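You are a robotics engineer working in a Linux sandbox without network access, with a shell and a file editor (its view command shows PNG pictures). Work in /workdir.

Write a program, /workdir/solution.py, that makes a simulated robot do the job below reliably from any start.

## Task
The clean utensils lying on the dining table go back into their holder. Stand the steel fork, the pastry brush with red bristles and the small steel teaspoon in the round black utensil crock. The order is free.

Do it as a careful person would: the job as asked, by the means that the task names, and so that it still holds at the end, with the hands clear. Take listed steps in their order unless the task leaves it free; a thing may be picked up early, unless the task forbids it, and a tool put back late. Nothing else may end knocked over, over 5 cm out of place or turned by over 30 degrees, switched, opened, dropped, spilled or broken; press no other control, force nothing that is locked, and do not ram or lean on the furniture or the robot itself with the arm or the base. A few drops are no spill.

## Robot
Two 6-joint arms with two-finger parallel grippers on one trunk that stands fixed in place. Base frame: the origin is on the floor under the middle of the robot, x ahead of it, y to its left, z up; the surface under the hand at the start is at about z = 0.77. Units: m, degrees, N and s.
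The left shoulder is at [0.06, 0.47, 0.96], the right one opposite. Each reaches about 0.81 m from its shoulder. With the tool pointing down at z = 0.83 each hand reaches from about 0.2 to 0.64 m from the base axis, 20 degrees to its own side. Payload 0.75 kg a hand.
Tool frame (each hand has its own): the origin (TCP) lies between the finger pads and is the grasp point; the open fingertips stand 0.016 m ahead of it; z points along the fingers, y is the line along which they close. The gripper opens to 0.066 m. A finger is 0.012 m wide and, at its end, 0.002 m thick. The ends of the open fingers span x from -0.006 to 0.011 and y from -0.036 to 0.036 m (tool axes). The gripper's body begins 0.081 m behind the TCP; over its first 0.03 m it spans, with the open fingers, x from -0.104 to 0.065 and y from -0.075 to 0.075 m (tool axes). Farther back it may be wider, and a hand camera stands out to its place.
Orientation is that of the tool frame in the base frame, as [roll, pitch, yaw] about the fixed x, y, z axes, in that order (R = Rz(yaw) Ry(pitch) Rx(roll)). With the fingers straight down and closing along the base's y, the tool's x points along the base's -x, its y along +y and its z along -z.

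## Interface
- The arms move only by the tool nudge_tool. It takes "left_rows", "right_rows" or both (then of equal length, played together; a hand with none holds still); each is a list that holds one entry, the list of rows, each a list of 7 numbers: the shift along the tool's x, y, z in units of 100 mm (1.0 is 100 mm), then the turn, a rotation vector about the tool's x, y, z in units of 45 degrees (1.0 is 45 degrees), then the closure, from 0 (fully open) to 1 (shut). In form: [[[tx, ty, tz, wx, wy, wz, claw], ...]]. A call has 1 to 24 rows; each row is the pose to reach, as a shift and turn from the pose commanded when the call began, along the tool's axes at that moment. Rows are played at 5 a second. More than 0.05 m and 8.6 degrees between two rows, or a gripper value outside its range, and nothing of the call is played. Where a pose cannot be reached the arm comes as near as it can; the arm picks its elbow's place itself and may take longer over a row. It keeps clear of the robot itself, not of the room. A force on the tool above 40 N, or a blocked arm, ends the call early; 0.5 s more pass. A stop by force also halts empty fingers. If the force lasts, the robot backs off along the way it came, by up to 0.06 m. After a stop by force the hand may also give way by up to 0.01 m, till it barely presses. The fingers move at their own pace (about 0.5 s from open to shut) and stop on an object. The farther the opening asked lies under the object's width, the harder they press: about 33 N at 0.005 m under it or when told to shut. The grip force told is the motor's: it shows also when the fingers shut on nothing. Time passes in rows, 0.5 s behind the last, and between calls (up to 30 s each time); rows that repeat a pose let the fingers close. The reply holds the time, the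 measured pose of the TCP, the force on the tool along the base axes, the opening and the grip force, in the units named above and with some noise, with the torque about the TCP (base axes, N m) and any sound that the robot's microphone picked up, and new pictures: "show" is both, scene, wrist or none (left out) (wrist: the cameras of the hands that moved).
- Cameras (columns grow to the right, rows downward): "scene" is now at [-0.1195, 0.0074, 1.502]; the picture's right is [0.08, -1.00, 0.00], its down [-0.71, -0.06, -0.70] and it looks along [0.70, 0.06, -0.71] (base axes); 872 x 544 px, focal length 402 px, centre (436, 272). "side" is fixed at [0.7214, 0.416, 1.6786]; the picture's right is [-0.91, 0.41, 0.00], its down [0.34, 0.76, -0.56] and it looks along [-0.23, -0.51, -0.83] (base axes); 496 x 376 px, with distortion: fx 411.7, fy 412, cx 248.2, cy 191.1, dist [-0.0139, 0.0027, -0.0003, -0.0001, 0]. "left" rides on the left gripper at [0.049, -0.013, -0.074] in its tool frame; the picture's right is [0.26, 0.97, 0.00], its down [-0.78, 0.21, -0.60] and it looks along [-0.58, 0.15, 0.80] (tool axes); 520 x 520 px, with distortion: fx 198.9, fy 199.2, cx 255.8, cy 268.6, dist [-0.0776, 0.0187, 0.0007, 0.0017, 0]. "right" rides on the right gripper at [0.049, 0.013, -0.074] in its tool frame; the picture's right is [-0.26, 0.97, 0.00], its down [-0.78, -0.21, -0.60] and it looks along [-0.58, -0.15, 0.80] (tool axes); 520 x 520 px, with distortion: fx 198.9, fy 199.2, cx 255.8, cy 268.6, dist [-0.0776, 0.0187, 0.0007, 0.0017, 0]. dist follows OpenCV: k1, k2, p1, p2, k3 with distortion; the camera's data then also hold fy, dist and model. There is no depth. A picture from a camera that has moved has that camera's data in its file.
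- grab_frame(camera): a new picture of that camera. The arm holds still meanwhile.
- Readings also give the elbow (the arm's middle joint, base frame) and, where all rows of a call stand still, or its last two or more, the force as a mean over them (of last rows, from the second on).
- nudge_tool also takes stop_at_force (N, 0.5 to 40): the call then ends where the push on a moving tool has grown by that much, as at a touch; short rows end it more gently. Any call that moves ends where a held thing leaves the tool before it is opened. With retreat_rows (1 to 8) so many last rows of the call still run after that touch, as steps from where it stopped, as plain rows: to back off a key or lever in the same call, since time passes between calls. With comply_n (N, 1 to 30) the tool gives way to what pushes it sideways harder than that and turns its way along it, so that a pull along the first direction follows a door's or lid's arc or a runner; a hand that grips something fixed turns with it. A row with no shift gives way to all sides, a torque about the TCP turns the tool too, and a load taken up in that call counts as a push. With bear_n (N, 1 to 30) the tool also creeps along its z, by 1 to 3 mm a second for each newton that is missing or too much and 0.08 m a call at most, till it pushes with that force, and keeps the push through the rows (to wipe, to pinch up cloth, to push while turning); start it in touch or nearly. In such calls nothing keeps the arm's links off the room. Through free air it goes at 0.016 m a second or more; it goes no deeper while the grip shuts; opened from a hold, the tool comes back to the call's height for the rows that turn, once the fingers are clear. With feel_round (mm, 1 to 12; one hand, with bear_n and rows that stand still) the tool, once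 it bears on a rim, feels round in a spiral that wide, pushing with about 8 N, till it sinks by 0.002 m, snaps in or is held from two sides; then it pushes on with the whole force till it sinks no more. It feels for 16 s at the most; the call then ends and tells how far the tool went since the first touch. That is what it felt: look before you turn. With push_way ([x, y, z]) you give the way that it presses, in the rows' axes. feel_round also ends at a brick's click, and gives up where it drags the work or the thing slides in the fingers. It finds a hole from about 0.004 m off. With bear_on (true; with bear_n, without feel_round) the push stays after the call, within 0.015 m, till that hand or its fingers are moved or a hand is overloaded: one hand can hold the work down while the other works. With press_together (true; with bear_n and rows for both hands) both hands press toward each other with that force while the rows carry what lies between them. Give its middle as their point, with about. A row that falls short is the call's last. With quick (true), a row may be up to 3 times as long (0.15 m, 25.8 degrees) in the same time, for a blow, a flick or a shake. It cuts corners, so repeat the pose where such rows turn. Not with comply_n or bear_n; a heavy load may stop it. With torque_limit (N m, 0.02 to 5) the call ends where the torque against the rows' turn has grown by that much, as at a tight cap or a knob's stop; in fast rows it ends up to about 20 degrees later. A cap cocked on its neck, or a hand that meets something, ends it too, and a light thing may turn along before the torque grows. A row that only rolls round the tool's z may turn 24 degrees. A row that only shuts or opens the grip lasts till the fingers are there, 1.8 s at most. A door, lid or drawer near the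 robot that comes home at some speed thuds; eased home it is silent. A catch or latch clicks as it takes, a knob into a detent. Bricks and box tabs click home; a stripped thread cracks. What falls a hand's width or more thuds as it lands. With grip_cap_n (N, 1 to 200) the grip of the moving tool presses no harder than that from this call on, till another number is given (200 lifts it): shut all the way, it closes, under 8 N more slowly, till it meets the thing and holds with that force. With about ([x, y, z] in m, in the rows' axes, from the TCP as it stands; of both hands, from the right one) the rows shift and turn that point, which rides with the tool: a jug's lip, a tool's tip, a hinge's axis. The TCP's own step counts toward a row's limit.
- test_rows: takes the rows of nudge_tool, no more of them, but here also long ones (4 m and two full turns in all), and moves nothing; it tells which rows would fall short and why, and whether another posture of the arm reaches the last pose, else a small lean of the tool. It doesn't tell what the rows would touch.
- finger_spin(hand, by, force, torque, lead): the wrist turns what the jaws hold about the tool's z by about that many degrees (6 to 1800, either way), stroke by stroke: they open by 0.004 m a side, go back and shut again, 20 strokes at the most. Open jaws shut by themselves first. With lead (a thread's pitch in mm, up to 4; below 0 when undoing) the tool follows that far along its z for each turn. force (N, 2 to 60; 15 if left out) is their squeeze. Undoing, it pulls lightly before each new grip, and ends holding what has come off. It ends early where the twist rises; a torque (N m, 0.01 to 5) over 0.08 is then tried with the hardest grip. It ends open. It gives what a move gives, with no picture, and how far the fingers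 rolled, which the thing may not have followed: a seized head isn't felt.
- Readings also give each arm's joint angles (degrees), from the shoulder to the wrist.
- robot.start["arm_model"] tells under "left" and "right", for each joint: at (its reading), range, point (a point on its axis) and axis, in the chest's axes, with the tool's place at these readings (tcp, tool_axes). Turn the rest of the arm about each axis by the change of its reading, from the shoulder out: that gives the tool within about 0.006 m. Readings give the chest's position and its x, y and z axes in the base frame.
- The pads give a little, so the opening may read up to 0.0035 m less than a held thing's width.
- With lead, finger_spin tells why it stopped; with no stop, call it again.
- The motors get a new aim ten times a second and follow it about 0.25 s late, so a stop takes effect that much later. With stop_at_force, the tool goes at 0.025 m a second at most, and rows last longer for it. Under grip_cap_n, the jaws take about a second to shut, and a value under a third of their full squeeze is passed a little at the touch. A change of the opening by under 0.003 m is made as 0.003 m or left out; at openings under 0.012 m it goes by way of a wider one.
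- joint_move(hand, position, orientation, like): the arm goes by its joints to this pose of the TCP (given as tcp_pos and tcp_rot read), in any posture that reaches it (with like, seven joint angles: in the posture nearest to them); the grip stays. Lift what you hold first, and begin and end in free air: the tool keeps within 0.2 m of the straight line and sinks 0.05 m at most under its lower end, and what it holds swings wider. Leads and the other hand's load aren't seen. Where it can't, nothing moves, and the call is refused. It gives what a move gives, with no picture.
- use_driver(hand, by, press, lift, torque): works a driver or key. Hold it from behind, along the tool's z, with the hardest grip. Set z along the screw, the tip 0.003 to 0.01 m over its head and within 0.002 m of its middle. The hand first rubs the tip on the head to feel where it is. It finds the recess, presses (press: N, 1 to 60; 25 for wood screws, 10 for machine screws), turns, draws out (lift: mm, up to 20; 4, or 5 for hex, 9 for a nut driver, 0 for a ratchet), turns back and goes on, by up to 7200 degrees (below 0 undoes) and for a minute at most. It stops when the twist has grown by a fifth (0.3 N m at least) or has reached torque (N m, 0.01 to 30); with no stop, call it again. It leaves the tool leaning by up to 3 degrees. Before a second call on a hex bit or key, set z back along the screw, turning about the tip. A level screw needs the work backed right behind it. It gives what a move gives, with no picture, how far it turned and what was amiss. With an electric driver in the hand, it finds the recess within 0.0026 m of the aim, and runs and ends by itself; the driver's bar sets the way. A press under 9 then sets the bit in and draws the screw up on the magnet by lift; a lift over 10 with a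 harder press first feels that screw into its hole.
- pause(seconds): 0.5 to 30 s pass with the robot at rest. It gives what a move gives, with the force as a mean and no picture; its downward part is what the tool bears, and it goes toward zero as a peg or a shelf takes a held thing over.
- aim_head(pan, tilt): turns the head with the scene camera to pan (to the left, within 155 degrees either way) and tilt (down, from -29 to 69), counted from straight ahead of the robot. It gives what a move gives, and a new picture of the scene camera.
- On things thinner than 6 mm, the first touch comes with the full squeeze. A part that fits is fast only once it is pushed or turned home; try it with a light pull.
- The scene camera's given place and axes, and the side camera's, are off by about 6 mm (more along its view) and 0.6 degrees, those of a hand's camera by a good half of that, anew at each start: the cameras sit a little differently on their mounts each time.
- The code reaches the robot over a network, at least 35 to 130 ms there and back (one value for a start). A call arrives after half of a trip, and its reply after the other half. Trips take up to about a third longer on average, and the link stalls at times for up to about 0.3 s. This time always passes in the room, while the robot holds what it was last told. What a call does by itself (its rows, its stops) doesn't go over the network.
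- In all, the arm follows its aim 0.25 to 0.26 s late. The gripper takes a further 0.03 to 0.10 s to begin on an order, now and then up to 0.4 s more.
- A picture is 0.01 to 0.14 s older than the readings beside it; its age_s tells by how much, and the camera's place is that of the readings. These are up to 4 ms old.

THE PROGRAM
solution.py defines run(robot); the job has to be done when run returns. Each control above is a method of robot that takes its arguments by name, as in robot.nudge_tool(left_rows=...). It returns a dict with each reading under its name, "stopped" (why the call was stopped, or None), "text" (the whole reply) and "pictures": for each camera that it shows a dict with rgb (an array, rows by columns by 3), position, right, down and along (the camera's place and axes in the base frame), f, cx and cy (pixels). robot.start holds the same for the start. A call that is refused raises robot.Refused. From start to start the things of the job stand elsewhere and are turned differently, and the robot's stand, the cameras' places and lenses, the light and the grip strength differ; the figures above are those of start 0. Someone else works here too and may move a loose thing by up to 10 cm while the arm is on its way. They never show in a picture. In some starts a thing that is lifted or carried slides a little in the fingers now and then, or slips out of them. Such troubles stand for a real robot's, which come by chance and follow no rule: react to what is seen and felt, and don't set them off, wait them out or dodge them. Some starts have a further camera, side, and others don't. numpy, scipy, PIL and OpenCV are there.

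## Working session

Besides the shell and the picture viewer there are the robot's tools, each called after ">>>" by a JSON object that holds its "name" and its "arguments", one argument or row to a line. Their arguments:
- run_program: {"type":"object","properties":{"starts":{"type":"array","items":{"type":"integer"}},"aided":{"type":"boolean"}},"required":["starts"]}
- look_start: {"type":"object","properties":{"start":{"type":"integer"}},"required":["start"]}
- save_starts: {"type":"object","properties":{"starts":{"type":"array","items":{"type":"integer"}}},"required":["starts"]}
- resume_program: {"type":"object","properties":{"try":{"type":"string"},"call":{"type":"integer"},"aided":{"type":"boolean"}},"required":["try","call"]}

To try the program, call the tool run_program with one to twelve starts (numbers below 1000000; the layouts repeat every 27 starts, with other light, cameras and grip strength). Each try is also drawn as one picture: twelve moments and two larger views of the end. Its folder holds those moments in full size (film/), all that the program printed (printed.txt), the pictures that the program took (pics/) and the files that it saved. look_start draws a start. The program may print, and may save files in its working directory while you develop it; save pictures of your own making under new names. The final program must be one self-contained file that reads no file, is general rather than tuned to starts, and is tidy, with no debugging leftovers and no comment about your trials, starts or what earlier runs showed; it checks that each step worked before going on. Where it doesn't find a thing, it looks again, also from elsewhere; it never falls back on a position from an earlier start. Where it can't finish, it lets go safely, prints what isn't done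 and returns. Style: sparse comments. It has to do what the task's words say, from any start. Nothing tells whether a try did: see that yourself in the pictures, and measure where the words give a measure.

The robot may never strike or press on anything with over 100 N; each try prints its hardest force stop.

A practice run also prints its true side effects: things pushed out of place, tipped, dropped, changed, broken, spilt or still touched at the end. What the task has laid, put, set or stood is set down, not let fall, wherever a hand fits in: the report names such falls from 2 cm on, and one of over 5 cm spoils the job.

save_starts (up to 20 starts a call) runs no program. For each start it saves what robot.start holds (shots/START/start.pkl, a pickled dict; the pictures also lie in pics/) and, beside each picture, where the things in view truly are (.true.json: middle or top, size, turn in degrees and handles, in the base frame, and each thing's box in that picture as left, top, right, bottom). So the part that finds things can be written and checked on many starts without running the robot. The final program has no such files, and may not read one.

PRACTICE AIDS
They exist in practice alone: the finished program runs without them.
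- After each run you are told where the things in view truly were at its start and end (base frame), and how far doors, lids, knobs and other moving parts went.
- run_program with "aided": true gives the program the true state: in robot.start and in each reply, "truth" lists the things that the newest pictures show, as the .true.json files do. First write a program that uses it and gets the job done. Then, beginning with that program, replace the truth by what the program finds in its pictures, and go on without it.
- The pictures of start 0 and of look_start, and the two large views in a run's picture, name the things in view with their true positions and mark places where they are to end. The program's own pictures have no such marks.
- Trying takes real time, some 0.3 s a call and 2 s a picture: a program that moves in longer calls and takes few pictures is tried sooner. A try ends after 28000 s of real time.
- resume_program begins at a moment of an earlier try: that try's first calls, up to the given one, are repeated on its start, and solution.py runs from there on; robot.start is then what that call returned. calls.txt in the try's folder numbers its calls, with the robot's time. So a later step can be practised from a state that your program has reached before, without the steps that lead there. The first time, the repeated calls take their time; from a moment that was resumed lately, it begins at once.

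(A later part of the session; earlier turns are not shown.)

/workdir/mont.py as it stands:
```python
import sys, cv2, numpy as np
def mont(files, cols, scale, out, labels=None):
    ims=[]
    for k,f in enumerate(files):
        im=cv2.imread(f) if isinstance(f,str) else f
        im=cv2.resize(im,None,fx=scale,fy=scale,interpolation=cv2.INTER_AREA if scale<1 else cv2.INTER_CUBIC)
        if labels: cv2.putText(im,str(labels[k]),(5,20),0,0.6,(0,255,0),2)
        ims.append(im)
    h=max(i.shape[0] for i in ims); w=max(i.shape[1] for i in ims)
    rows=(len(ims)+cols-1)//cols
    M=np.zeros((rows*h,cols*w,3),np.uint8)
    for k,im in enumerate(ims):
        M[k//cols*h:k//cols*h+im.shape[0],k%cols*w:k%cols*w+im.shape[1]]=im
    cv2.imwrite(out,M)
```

>>> {"name": "resume_program", "arguments": {
  "try": "runs/008_start9",
  "call": 61,
  "aided": true
}}

```text
start 9: the program ran to its end; ended at 105 s after 25 calls; force stops 0; side effects: none; picture: runs/009_start9/film.png
truly, at the start (base frame, m): teaspoon middle [0.617, 0.299, 0.772], turned -56.0 degrees; utensil crock middle [0.696, -0.192, 0.855], turned -139.0 degrees; pastry brush middle [0.505, 0.102, 0.776], turned 8.0 degrees; fork middle [0.43, -0.036, 0.772], turned 16.0 degrees
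truly, at the end (base frame, m): teaspoon middle [0.689, -0.162, 0.837], turned -68.0 degrees; utensil crock middle [0.696, -0.192, 0.855], turned -139.0 degrees; pastry brush middle [0.505, 0.102, 0.776], turned 8.0 degrees; fork middle [0.43, -0.036, 0.772], turned 16.0 degrees
 60.7, 0.9, 36.8, -0.3]   
    off [ -1.9   1.  -10.2] dq [  0.   11.4 -10.    0.2   9.8  -0.1] lag [ 0.08  0.47  0.94  0.1  -0.1  -0.15]
   STATE teaspoon {'name': 'teaspoon', 'centre': [0.687, -0.193, 0.932], 'size': [0.13, 0.02, 0.005], 'yaw': 45.0, 'tilt': 96, 'foot_top_z': [0.867, 0.997]}
in right t 85.8 p [ 0.6876 -0.1979  0.9499] err mm [ -2.1   0.2 -12.2] rot err [-0.4  1.3  0. ] F [-23.8, -10.0, -3.4] T [0.26, -0.29, -0.06] w 0.0109 g 32.7 q [23.6, 45.9, 0.0, 48.3, -0.7, 46.0, 0.6]   
    off [  0.   -2.2 -10.7] dq [  0.    9.2 -12.1  -0.9   8.6   0.3] lag [0.08 0.82 0.2  0.1  0.31 0.  ]
in right t 87.1 p [ 0.6854 -0.1957  0.9225] err mm [-1.1 -0.4 -4.1] rot err [-0.5  0.6 -0. ] F [8.1, 5.4, 9.1] T [-0.46, 0.62, -0.09] w 0.0109 g 33.0 q [23.6, 47.2, 0.0, 51.0, 0.5, 42.9, -0.5]   
    off [ -2.4  -0.1 -11.2] dq [ 0.   0.5  2.2  0.7 -3.  -0.6] lag [ 0.08  0.59 -0.46 -0.3   0.7   0.1 ]
in right t 88.5 p [ 0.691  -0.1958  0.9334] err mm [ -1.8   0.8 -40.3] rot err [-1.3  3.5  0.2] F [-4.0, -2.0, -9.1] T [0.23, -0.29, -0.03] w 0.0109 g 32.8 q [23.6, 47.2, 0.0, 49.5, -0.5, 42.9, 0.3]   
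    off [ 3.2 -0.2 -0.3] dq [ 0.  -0.8 -0.5 -0.5  0.1  0.5] lag [ 0.08  3.57 -0.46  0.3   0.7  -0.3 ]
   STATE teaspoon {'name': 'teaspoon', 'centre': [0.701, -0.191, 0.865], 'size': [0.13, 0.02, 0.005], 'yaw': 127.0, 'tilt': 90, 'foot_top_z': [0.799, 0.93]}
grip right t 90.1 p [ 0.6916 -0.1958  0.9352] err mm [ -1.2   0.8 -38.5] rot err [-1.2  3.4  0.3] F [11.7, 7.1, -5.4] T [-0.02, -0.17, 0.02] w 0.0198 g 0.1 q [23.5, 47.1, 0.0, 49.4, -0.3, 42.9, 0.2]   
   STATE teaspoon {'name': 'teaspoon', 'centre': [0.689, -0.162, 0.837], 'size': [0.13, 0.02, 0.005], 'yaw': -68.0, 'tilt': 90, 'foot_top_z': [0.774, 0.9]}
out right t 92.0 p [ 0.6571 -0.2078  1.001 ] err mm [  1.7   1.4 -32.8] rot err [-1.2  2.8  0.1] F [23.1, 10.5, 0.9] T [-0.23, 0.37, -0.02] w 0.0198 g 0.1 q [23.5, 31.8, 0.0, 67.3, 1.1, 33.5, -0.9]   
    off [-1.9  0.4 -8.4] dq [  0.1 -15.6  17.    0.3  -8.8  -0.2] lag [-0.02  2.9  -0.05  0.3   0.25 -0.3 ]
out right t 104.2 p [ 0.5972 -0.2401  1.1098] err mm [  4.6   1.1 -31.4] rot err [-1.3  3.   0.1] F [-2.9, -0.7, -10.4] T [0.15, -0.42, 0.04] w 0.0198 g 0.0 q [23.4, 29.7, 0.0, 42.3, -0.6, 78.4, 0.3]   
    off [-0.8 -5.2 -2.3] dq [  0.1  -1.5 -26.3  -1.1  45.3   0.9] lag [-0.12  1.96  1.88  0.2  -0.61 -0.3 ]
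   STATE teaspoon {'name': 'teaspoon', 'centre': [0.689, -0.162, 0.837], 'size': [0.13, 0.02, 0.005], 'yaw': -68.0, 'tilt': 90, 'foot_top_z': [0.774, 0.9]}
```

```bash
cd /workdir; d=$(ls -d runs/* | tail -1); echo $d; cut -c1-260 $d/printed.txt; ls $d/pics | grep png | tr '\n' ' '; tail -25 $d/calls.txt
```

```text
runs/009_start9
jm right t 77.2 p [ 0.4532 -0.2996  1.0869] err mm [  3.2   0.4 -13.1] rot err [-0.8  2.2 -0.1] F [13.4, 4.1, 4.8] T [-0.12, 0.45, 0.01] w 0.0109 g 32.7 q [23.3, -13.0, 0.0, 110.1, 0.4, 38.2, -0.4]   
grip right t 78.4 p [ 0.4527 -0.3     1.0864] err mm [  2.7   0.  -13.6] rot err [-0.7  2.  -0.2] F [13.3, 4.9, 6.3] T [-0.15, 0.48, 0.0] w 0.0115 g 4.8 q [23.3, -13.2, 0.0, 110.4, 0.3, 38.0, -0.2]   
grip right t 79.6 p [ 0.4525 -0.2995  1.0864] err mm [  2.5   0.5 -13.6] rot err [-0.7  2.  -0.2] F [10.3, 3.1, 2.3] T [-0.15, 0.35, 0.02] w 0.0109 g 32.8 q [23.5, -13.2, 0.0, 110.4, 0.0, 38.0, 0.1]   
   STATE teaspoon {'name': 'teaspoon', 'centre': [0.467, -0.292, 1.018], 'size': [0.13, 0.02, 0.005], 'yaw': 46.0, 'tilt': 94, 'foot_top_z': [0.953, 1.084]}
over right t 82.1 p [ 0.6517 -0.2117  1.0892] err mm [  0.3   0.7 -12.5] rot err [-0.8  1.6  0. ] F [-13.0, -6.1, -2.2] T [-0.13, 0.45, 0.0] w 0.0109 g 33.0 q [23.6, 23.6, 0.0, 70.3, -0.2, 26.8, 0.1]   
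    off [ 3.5  1.2 -7.8] dq [  0.1  35.5 -39.3  -0.  -11.4  -0.1] lag [ 0.08  1.09 -0.27 -0.31  1.06  0.25]
   STATE teaspoon {'name': 'teaspoon', 'centre': [0.682, -0.199, 1.028], 'size': [0.13, 0.02, 0.005], 'yaw': 28.0, 'tilt': 109, 'foot_top_z': [0.965, 1.091]}
in right t 84.2 p [ 0.6708 -0.2012  0.9992] err mm [ -2.7  -0.1 -11.6] rot err [-0.5  1.1  0.1] F [-22.4, -10.9, -4.7] T [0.23, -0.38, 0.0] w 0.0109 g 33.5 q [23.6, 35.7, 0.0, 60.7, 0.9, 36.8, -0.3]   
    off [ -1.9   1.  -10.2] dq [  0.   11.4 -10.    0.2   9.8  -0.1] lag [ 0.08  0.47  0.94  0.1  -0.1  -0.15]
   STATE teaspoon {'name': 'teaspoon', 'centre': [0.687, -0.193, 0.932], 'size': [0.13, 0.02, 0.005], 'yaw': 45.0, 'tilt': 96, 'foot_top_z': [0.867, 0.997]}
in right t 85.8 p [ 0.6876 -0.1979  0.9499] err mm [ -2.1   0.2 -12.2] rot err [-0.4  1.3  0. ] F [-23.8, -10.0, -3.4] T [0.26, -0.29, -0.06] w 0.0109 g 32.7 q [23.6, 45.9, 0.0, 48.3, -0.7, 46.0, 0.6]   
    off [  0.   -2.2 -10.7] dq [  0.    9.2 -12.1  -0.9   8.6   0.3] lag [0.08 0.82 0.2  0.1  0.31 0.  ]
in right t 87.1 p [ 0.6854 -0.1957  0.9225] err mm [-1.1 -0.4 -4.1] rot err [-0.5  0.6 -0. ] F [8.1, 5.4, 9.1] T [-0.46, 0.62, -0.09] w 0.0109 g 33.0 q [23.6, 47.2, 0.0, 51.0, 0.5, 42.9, -0.5]   
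    off [ -2.4  -0.1 -11.2] dq [ 0.   0.5  2.2  0.7 -3.  -0.6] lag [ 0.08  0.59 -0.46 -0.3   0.7   0.1 ]
in right t 88.5 p [ 0.691  -0.1958  0.9334] err mm [ -1.8   0.8 -40.3] rot err [-1.3  3.5  0.2] F [-4.0, -2.0, -9.1] T [0.23, -0.29, -0.03] w 0.0109 g 32.8 q [23.6, 47.2, 0.0, 49.5, -0.5, 42.9, 0.3]   
    off [ 3.2 -0.2 -0.3] dq [ 0.  -0.8 -0.5 -0.5  0.1  0.5] lag [ 0.08  3.57 -0.46  0.3   0.7  -0.3 ]
   STATE teaspoon {'name': 'teaspoon', 'centre': [0.701, -0.191, 0.865], 'size': [0.13, 0.02, 0.005], 'yaw': 127.0, 'tilt': 90, 'foot_top_z': [0.799, 0.93]}
grip right t 90.1 p [ 0.6916 -0.1958  0.9352] err mm [ -1.2   0.8 -38.5] rot err [-1.2  3.4  0.3] F [11.7, 7.1, -5.4] T [-0.02, -0.17, 0.02] w 0.0198 g 0.1 q [23.5, 47.1, 0.0, 49.4, -0.3, 42.9, 0.2]   
   STATE teaspoon {'name': 'teaspoon', 'centre': [0.689, -0.162, 0.837], 'size': [0.13, 0.02, 0.005], 'yaw': -68.0, 'tilt': 90, 'foot_top_z': [0.774, 0.9]}
out right t 92.0 p [ 0.6571 -0.2078  1.001 ] err mm [  1.7   1.4 -32.8] rot err [-1.2  2.8  0.1] F [23.1, 10.5, 0.9] T [-0.23, 0.37, -0.02] w 0.0198 g 0.1 q [23.5, 31.8, 0.0, 67.3, 1.1, 33.5, -0.9]   
    off [-1.9  0.4 -8.4] dq [  0.1 -15.6  17.    0.3  -8.8  -0.2] lag [-0.02  2.9  -0.05  0.3   0.25 -0.3 ]
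out right t 104.2 p [ 0.5972 -0.2401  1.1098] err mm [  4.6   1.1 -31.4] rot err [-1.3  3.   0.1] F [-2.9, -0.7, -10.4] T [0.15, -0.42, 0.04] w 0.0198 g 0.0 q [23.4, 29.7, 0.0, 42.3, -0.6, 78.4, 0.3]   
    off [-0.8 -5.2 -2.3] dq [  0.1  -1.5 -26.3  -1.1  45.3   0.9] lag [-0.12  1.96  1.88  0.2  -0.61 -0.3 ]
   STATE teaspoon {'name': 'teaspoon', 'centre': [0.689, -0.162, 0.837], 'size': [0.13, 0.02, 0.005], 'yaw': -68.0, 'tilt': 90, 'foot_top_z': [0.774, 0.9]}
080_side.png 081_right.png 083_side.png 084_right.png 086_side.png 087_right.png 092_side.png 093_right.png 094_scene.png 096_side.png 097_right.png 102_side.png 103_right.png 62 77.2 s joint_move
63 78.4 s nudge_tool
64 79.6 s nudge_tool
65 79.7 s grab_frame
66 79.8 s grab_frame
67 82.1 s nudge_tool
68 82.2 s grab_frame
69 82.3 s grab_frame
70 84.2 s nudge_tool
71 84.3 s grab_frame
72 84.4 s grab_frame
73 85.8 s nudge_tool
74 87.1 s nudge_tool
75 88.5 s nudge_tool
76 88.6 s grab_frame
77 88.7 s grab_frame
78 88.8 s grab_frame
79 90.1 s nudge_tool
80 90.2 s grab_frame
81 90.3 s grab_frame
82 92.0 s nudge_tool
83 102.6 s pause
84 104.2 s nudge_tool
85 104.3 s grab_frame
86 104.5 s grab_frame
```

```bash
cd /workdir; python3 -c "
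from mont import *
d='runs/009_start9/pics/'
mont([d+f for f in ['081_right.png','084_right.png','087_right.png','093_right.png','103_right.png','092_side.png']],3,1.2,'tmp/m2.png')
mont([cv2.imread(d+'094_scene.png')[50:300,450:800],cv2.imread(d+'102_side.png')],2,2,'tmp/m3.png')"
```

```text
(no output)
```

View /workdir/tmp/m2.png

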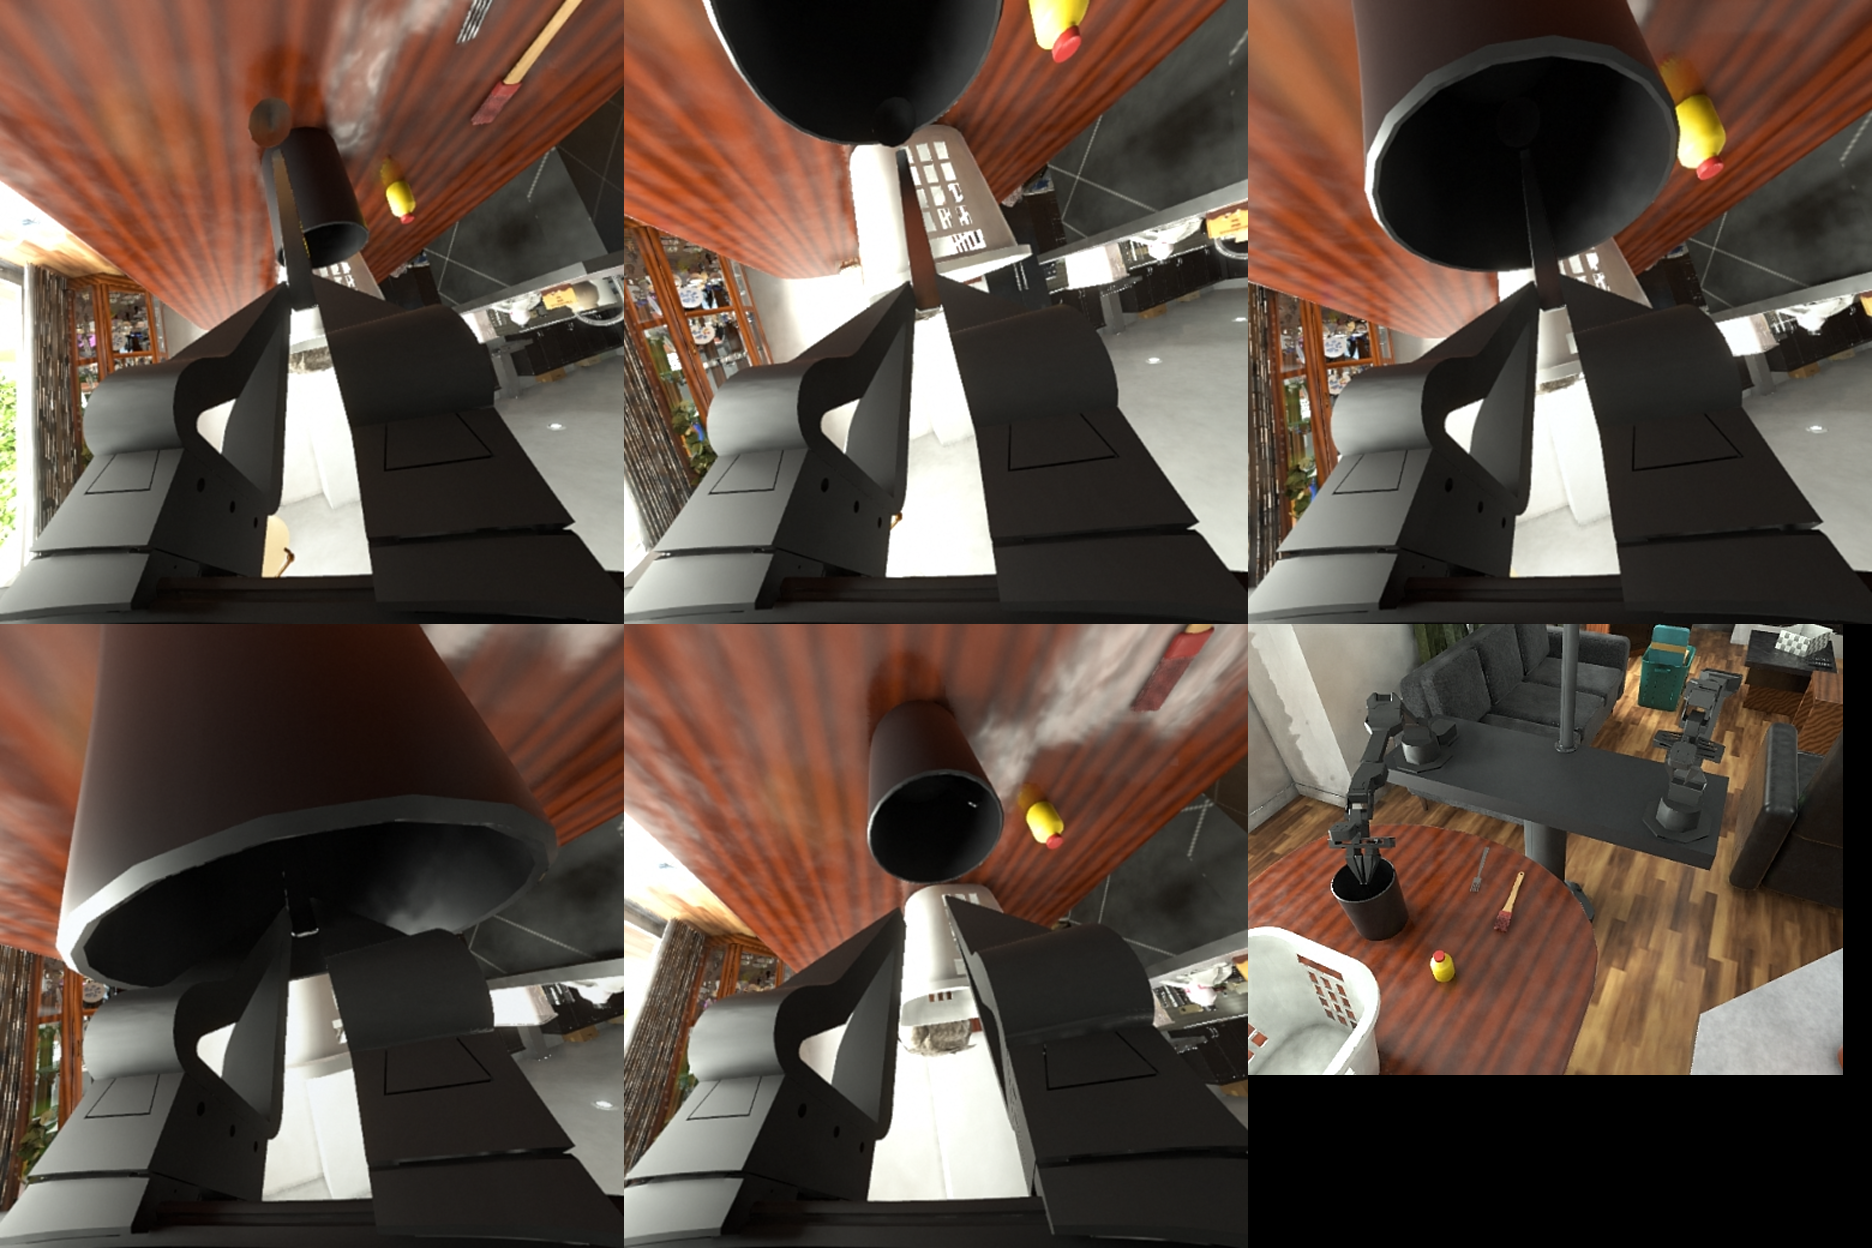

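View /workdir/tmp/m3.png

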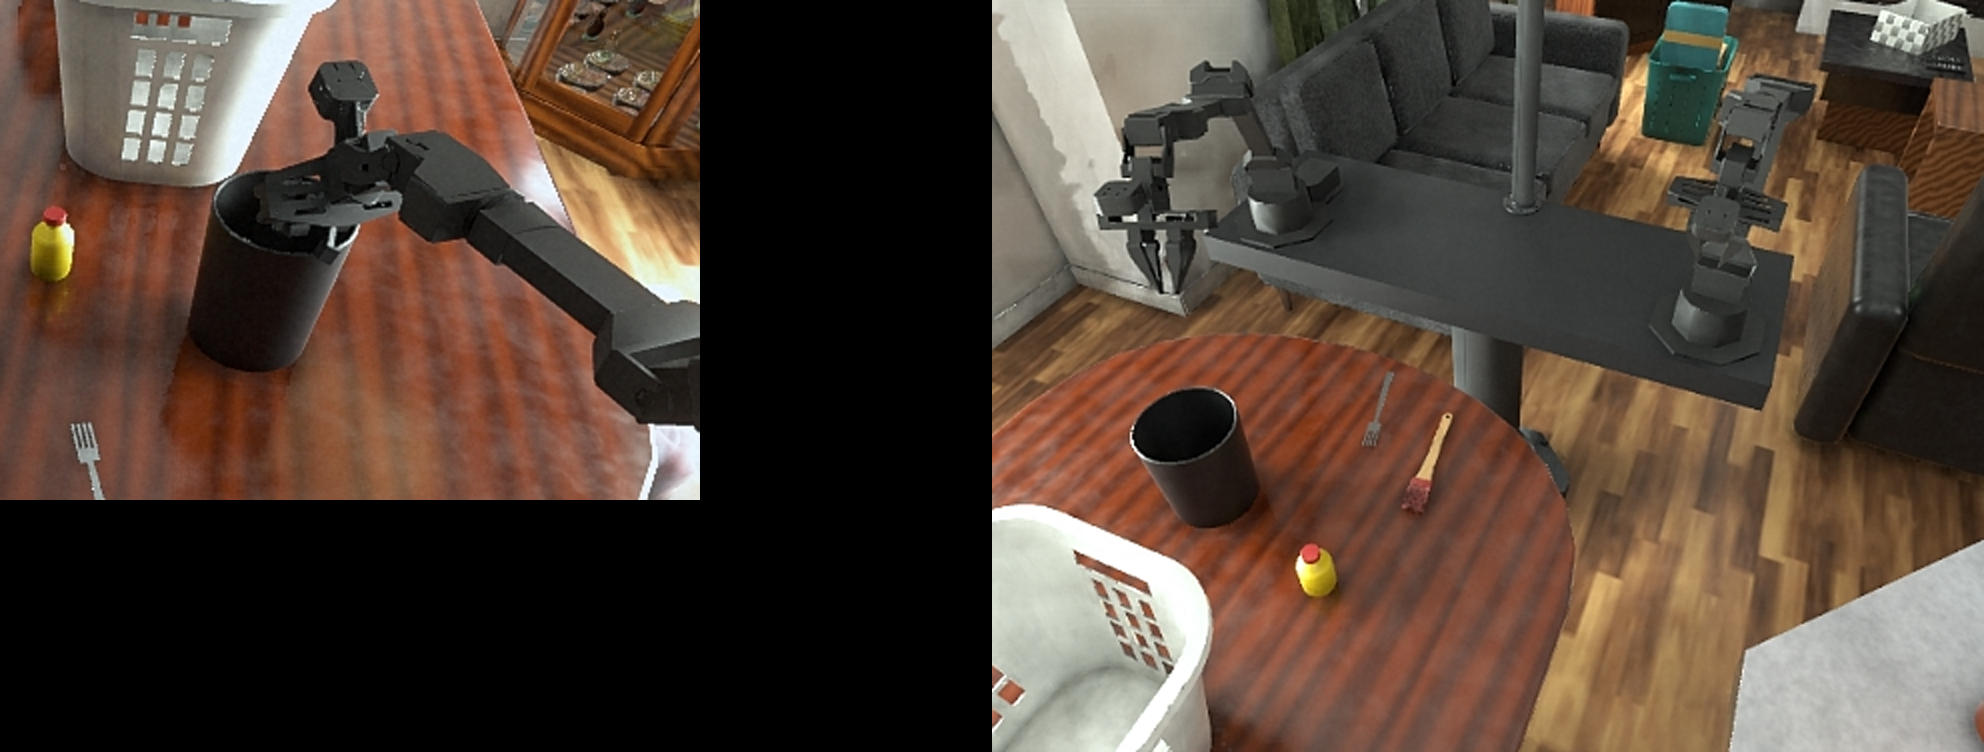

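```bash
cd /workdir; ls; ls dev runs; cat dev/kin.py; cat dev/cam.py; cat mont.py
```

```text
dev
mont.py
pics
runs
shots
solution.py
start0
summ.py
tmp
dev:
cam.py
e1.py
e2.py
e3.py
e4.py
e5.py
explib.py
explib2.py
kin.py

runs:
003_start0
004_start9
005_start9
006_start9
007_start9
008_start9
009_start9
import numpy as np
from scipy.spatial.transform import Rotation as Rot

SIDE = {"right": 1.0, "left": -1.0}
UPPER = np.array([0.06, 0.0, 0.30])
FORE, WRIST = 0.30, 0.20
Q_LO = np.radians([-175, -104, 2, -175, -105, -175])
Q_HI = np.radians([175, 70, 178, 175, 126, 175])


def rz(a):
    c, s = np.cos(a), np.sin(a)
    return np.array([[c, -s, 0], [s, c, 0], [0, 0, 1.0]])


def ry(a):
    c, s = np.cos(a), np.sin(a)
    return np.array([[c, 0, s], [0, 1.0, 0], [-s, 0, c]])


def rx(a):
    c, s = np.cos(a), np.sin(a)
    return np.array([[1.0, 0, 0], [0, c, -s], [0, s, c]])


def shoulder(hand):
    return np.array([0.06, -0.47 * SIDE[hand], 0.96])


def fk(hand, q):
    s = SIDE[hand]
    base = rz(s * q[0])
    fore = base @ ry(q[1] + q[2])
    R = fore @ rz(s * q[3]) @ ry(q[4]) @ rz(s * q[5])
    return shoulder(hand) + base @ ry(q[1]) @ UPPER + FORE * fore[:, 2] + WRIST * R[:, 2], R


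def ik(hand, p, R, margin=0.0):
    s = SIDE[hand]
    w = p - WRIST * R[:, 2] - shoulder(hand)
    d, up = np.linalg.norm(w), np.linalg.norm(UPPER)
    c = (d * d - up * up - FORE * FORE) / (2 * up * FORE)
    if abs(c) > 1:
        return []
    bend = np.arccos(c)
    az = np.arctan2(w[1], w[0])
    lean = np.arctan2(np.hypot(w[0], w[1]), w[2]) - np.arctan2(FORE * np.sin(bend), up + FORE * c)
    q1 = lean - np.arctan2(UPPER[0], UPPER[2])
    M = (rz(az) @ ry(lean + bend)).T @ R
    out = []
    for k in (1.0,):
        q = np.array([s * az, q1, lean + bend - q1, s * np.arctan2(k * M[1, 2], k * M[0, 2]),
                      k * np.arccos(np.clip(M[2, 2], -1, 1)), s * np.arctan2(k * M[2, 1], -k * M[2, 0])])
        if np.all(q > Q_LO + margin) and np.all(q < Q_HI - margin):
            out.append(q)
    return out
import cv2


def project(cam, pts):
    d = np.asarray(pts, float) - cam["position"]
    z = np.maximum(d @ cam["along"], 1e-3)
    x, y = d @ cam["right"] / z, d @ cam["down"] / z
    if "dist" in cam:
        k1, k2, p1, p2, k3 = cam["dist"]
        r2 = np.minimum(x * x + y * y, 9.0)
        g = 1 + r2 * (k1 + r2 * (k2 + r2 * k3))
        x, y = x * g + 2 * p1 * x * y + p2 * (r2 + 2 * x * x), y * g + p1 * (r2 + 2 * y * y) + 2 * p2 * x * y
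    return np.stack([cam["f"] * x + cam["cx"], cam.get("fy", cam["f"]) * y + cam["cy"]], -1)


def rays(cam, uv):
    K = np.array([[cam["f"], 0, cam["cx"]], [0, cam.get("fy", cam["f"]), cam["cy"]], [0, 0, 1]])
    n = cv2.undistortPoints(np.asarray(uv, float).reshape(-1, 1, 2), K, np.asarray(cam.get("dist", np.zeros(5)), float))[:, 0]
    d = n[:, :1] * cam["right"] + n[:, 1:] * cam["down"] + cam["along"]
    return d / np.linalg.norm(d, axis=1, keepdims=True)


def on_plane(cam, uv, z):
    d = rays(cam, uv)
    return cam["position"] + d * ((z - cam["position"][2]) / d[:, 2:])
import sys, cv2, numpy as np
def mont(files, cols, scale, out, labels=None):
    ims=[]
    for k,f in enumerate(files):
        im=cv2.imread(f) if isinstance(f,str) else f
        im=cv2.resize(im,None,fx=scale,fy=scale,interpolation=cv2.INTER_AREA if scale<1 else cv2.INTER_CUBIC)
        if labels: cv2.putText(im,str(labels[k]),(5,20),0,0.6,(0,255,0),2)
        ims.append(im)
    h=max(i.shape[0] for i in ims); w=max(i.shape[1] for i in ims)
    rows=(len(ims)+cols-1)//cols
    M=np.zeros((rows*h,cols*w,3),np.uint8)
    for k,im in enumerate(ims):
        M[k//cols*h:k//cols*h+im.shape[0],k%cols*w:k%cols*w+im.shape[1]]=im
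    cv2.imwrite(out,M)
```

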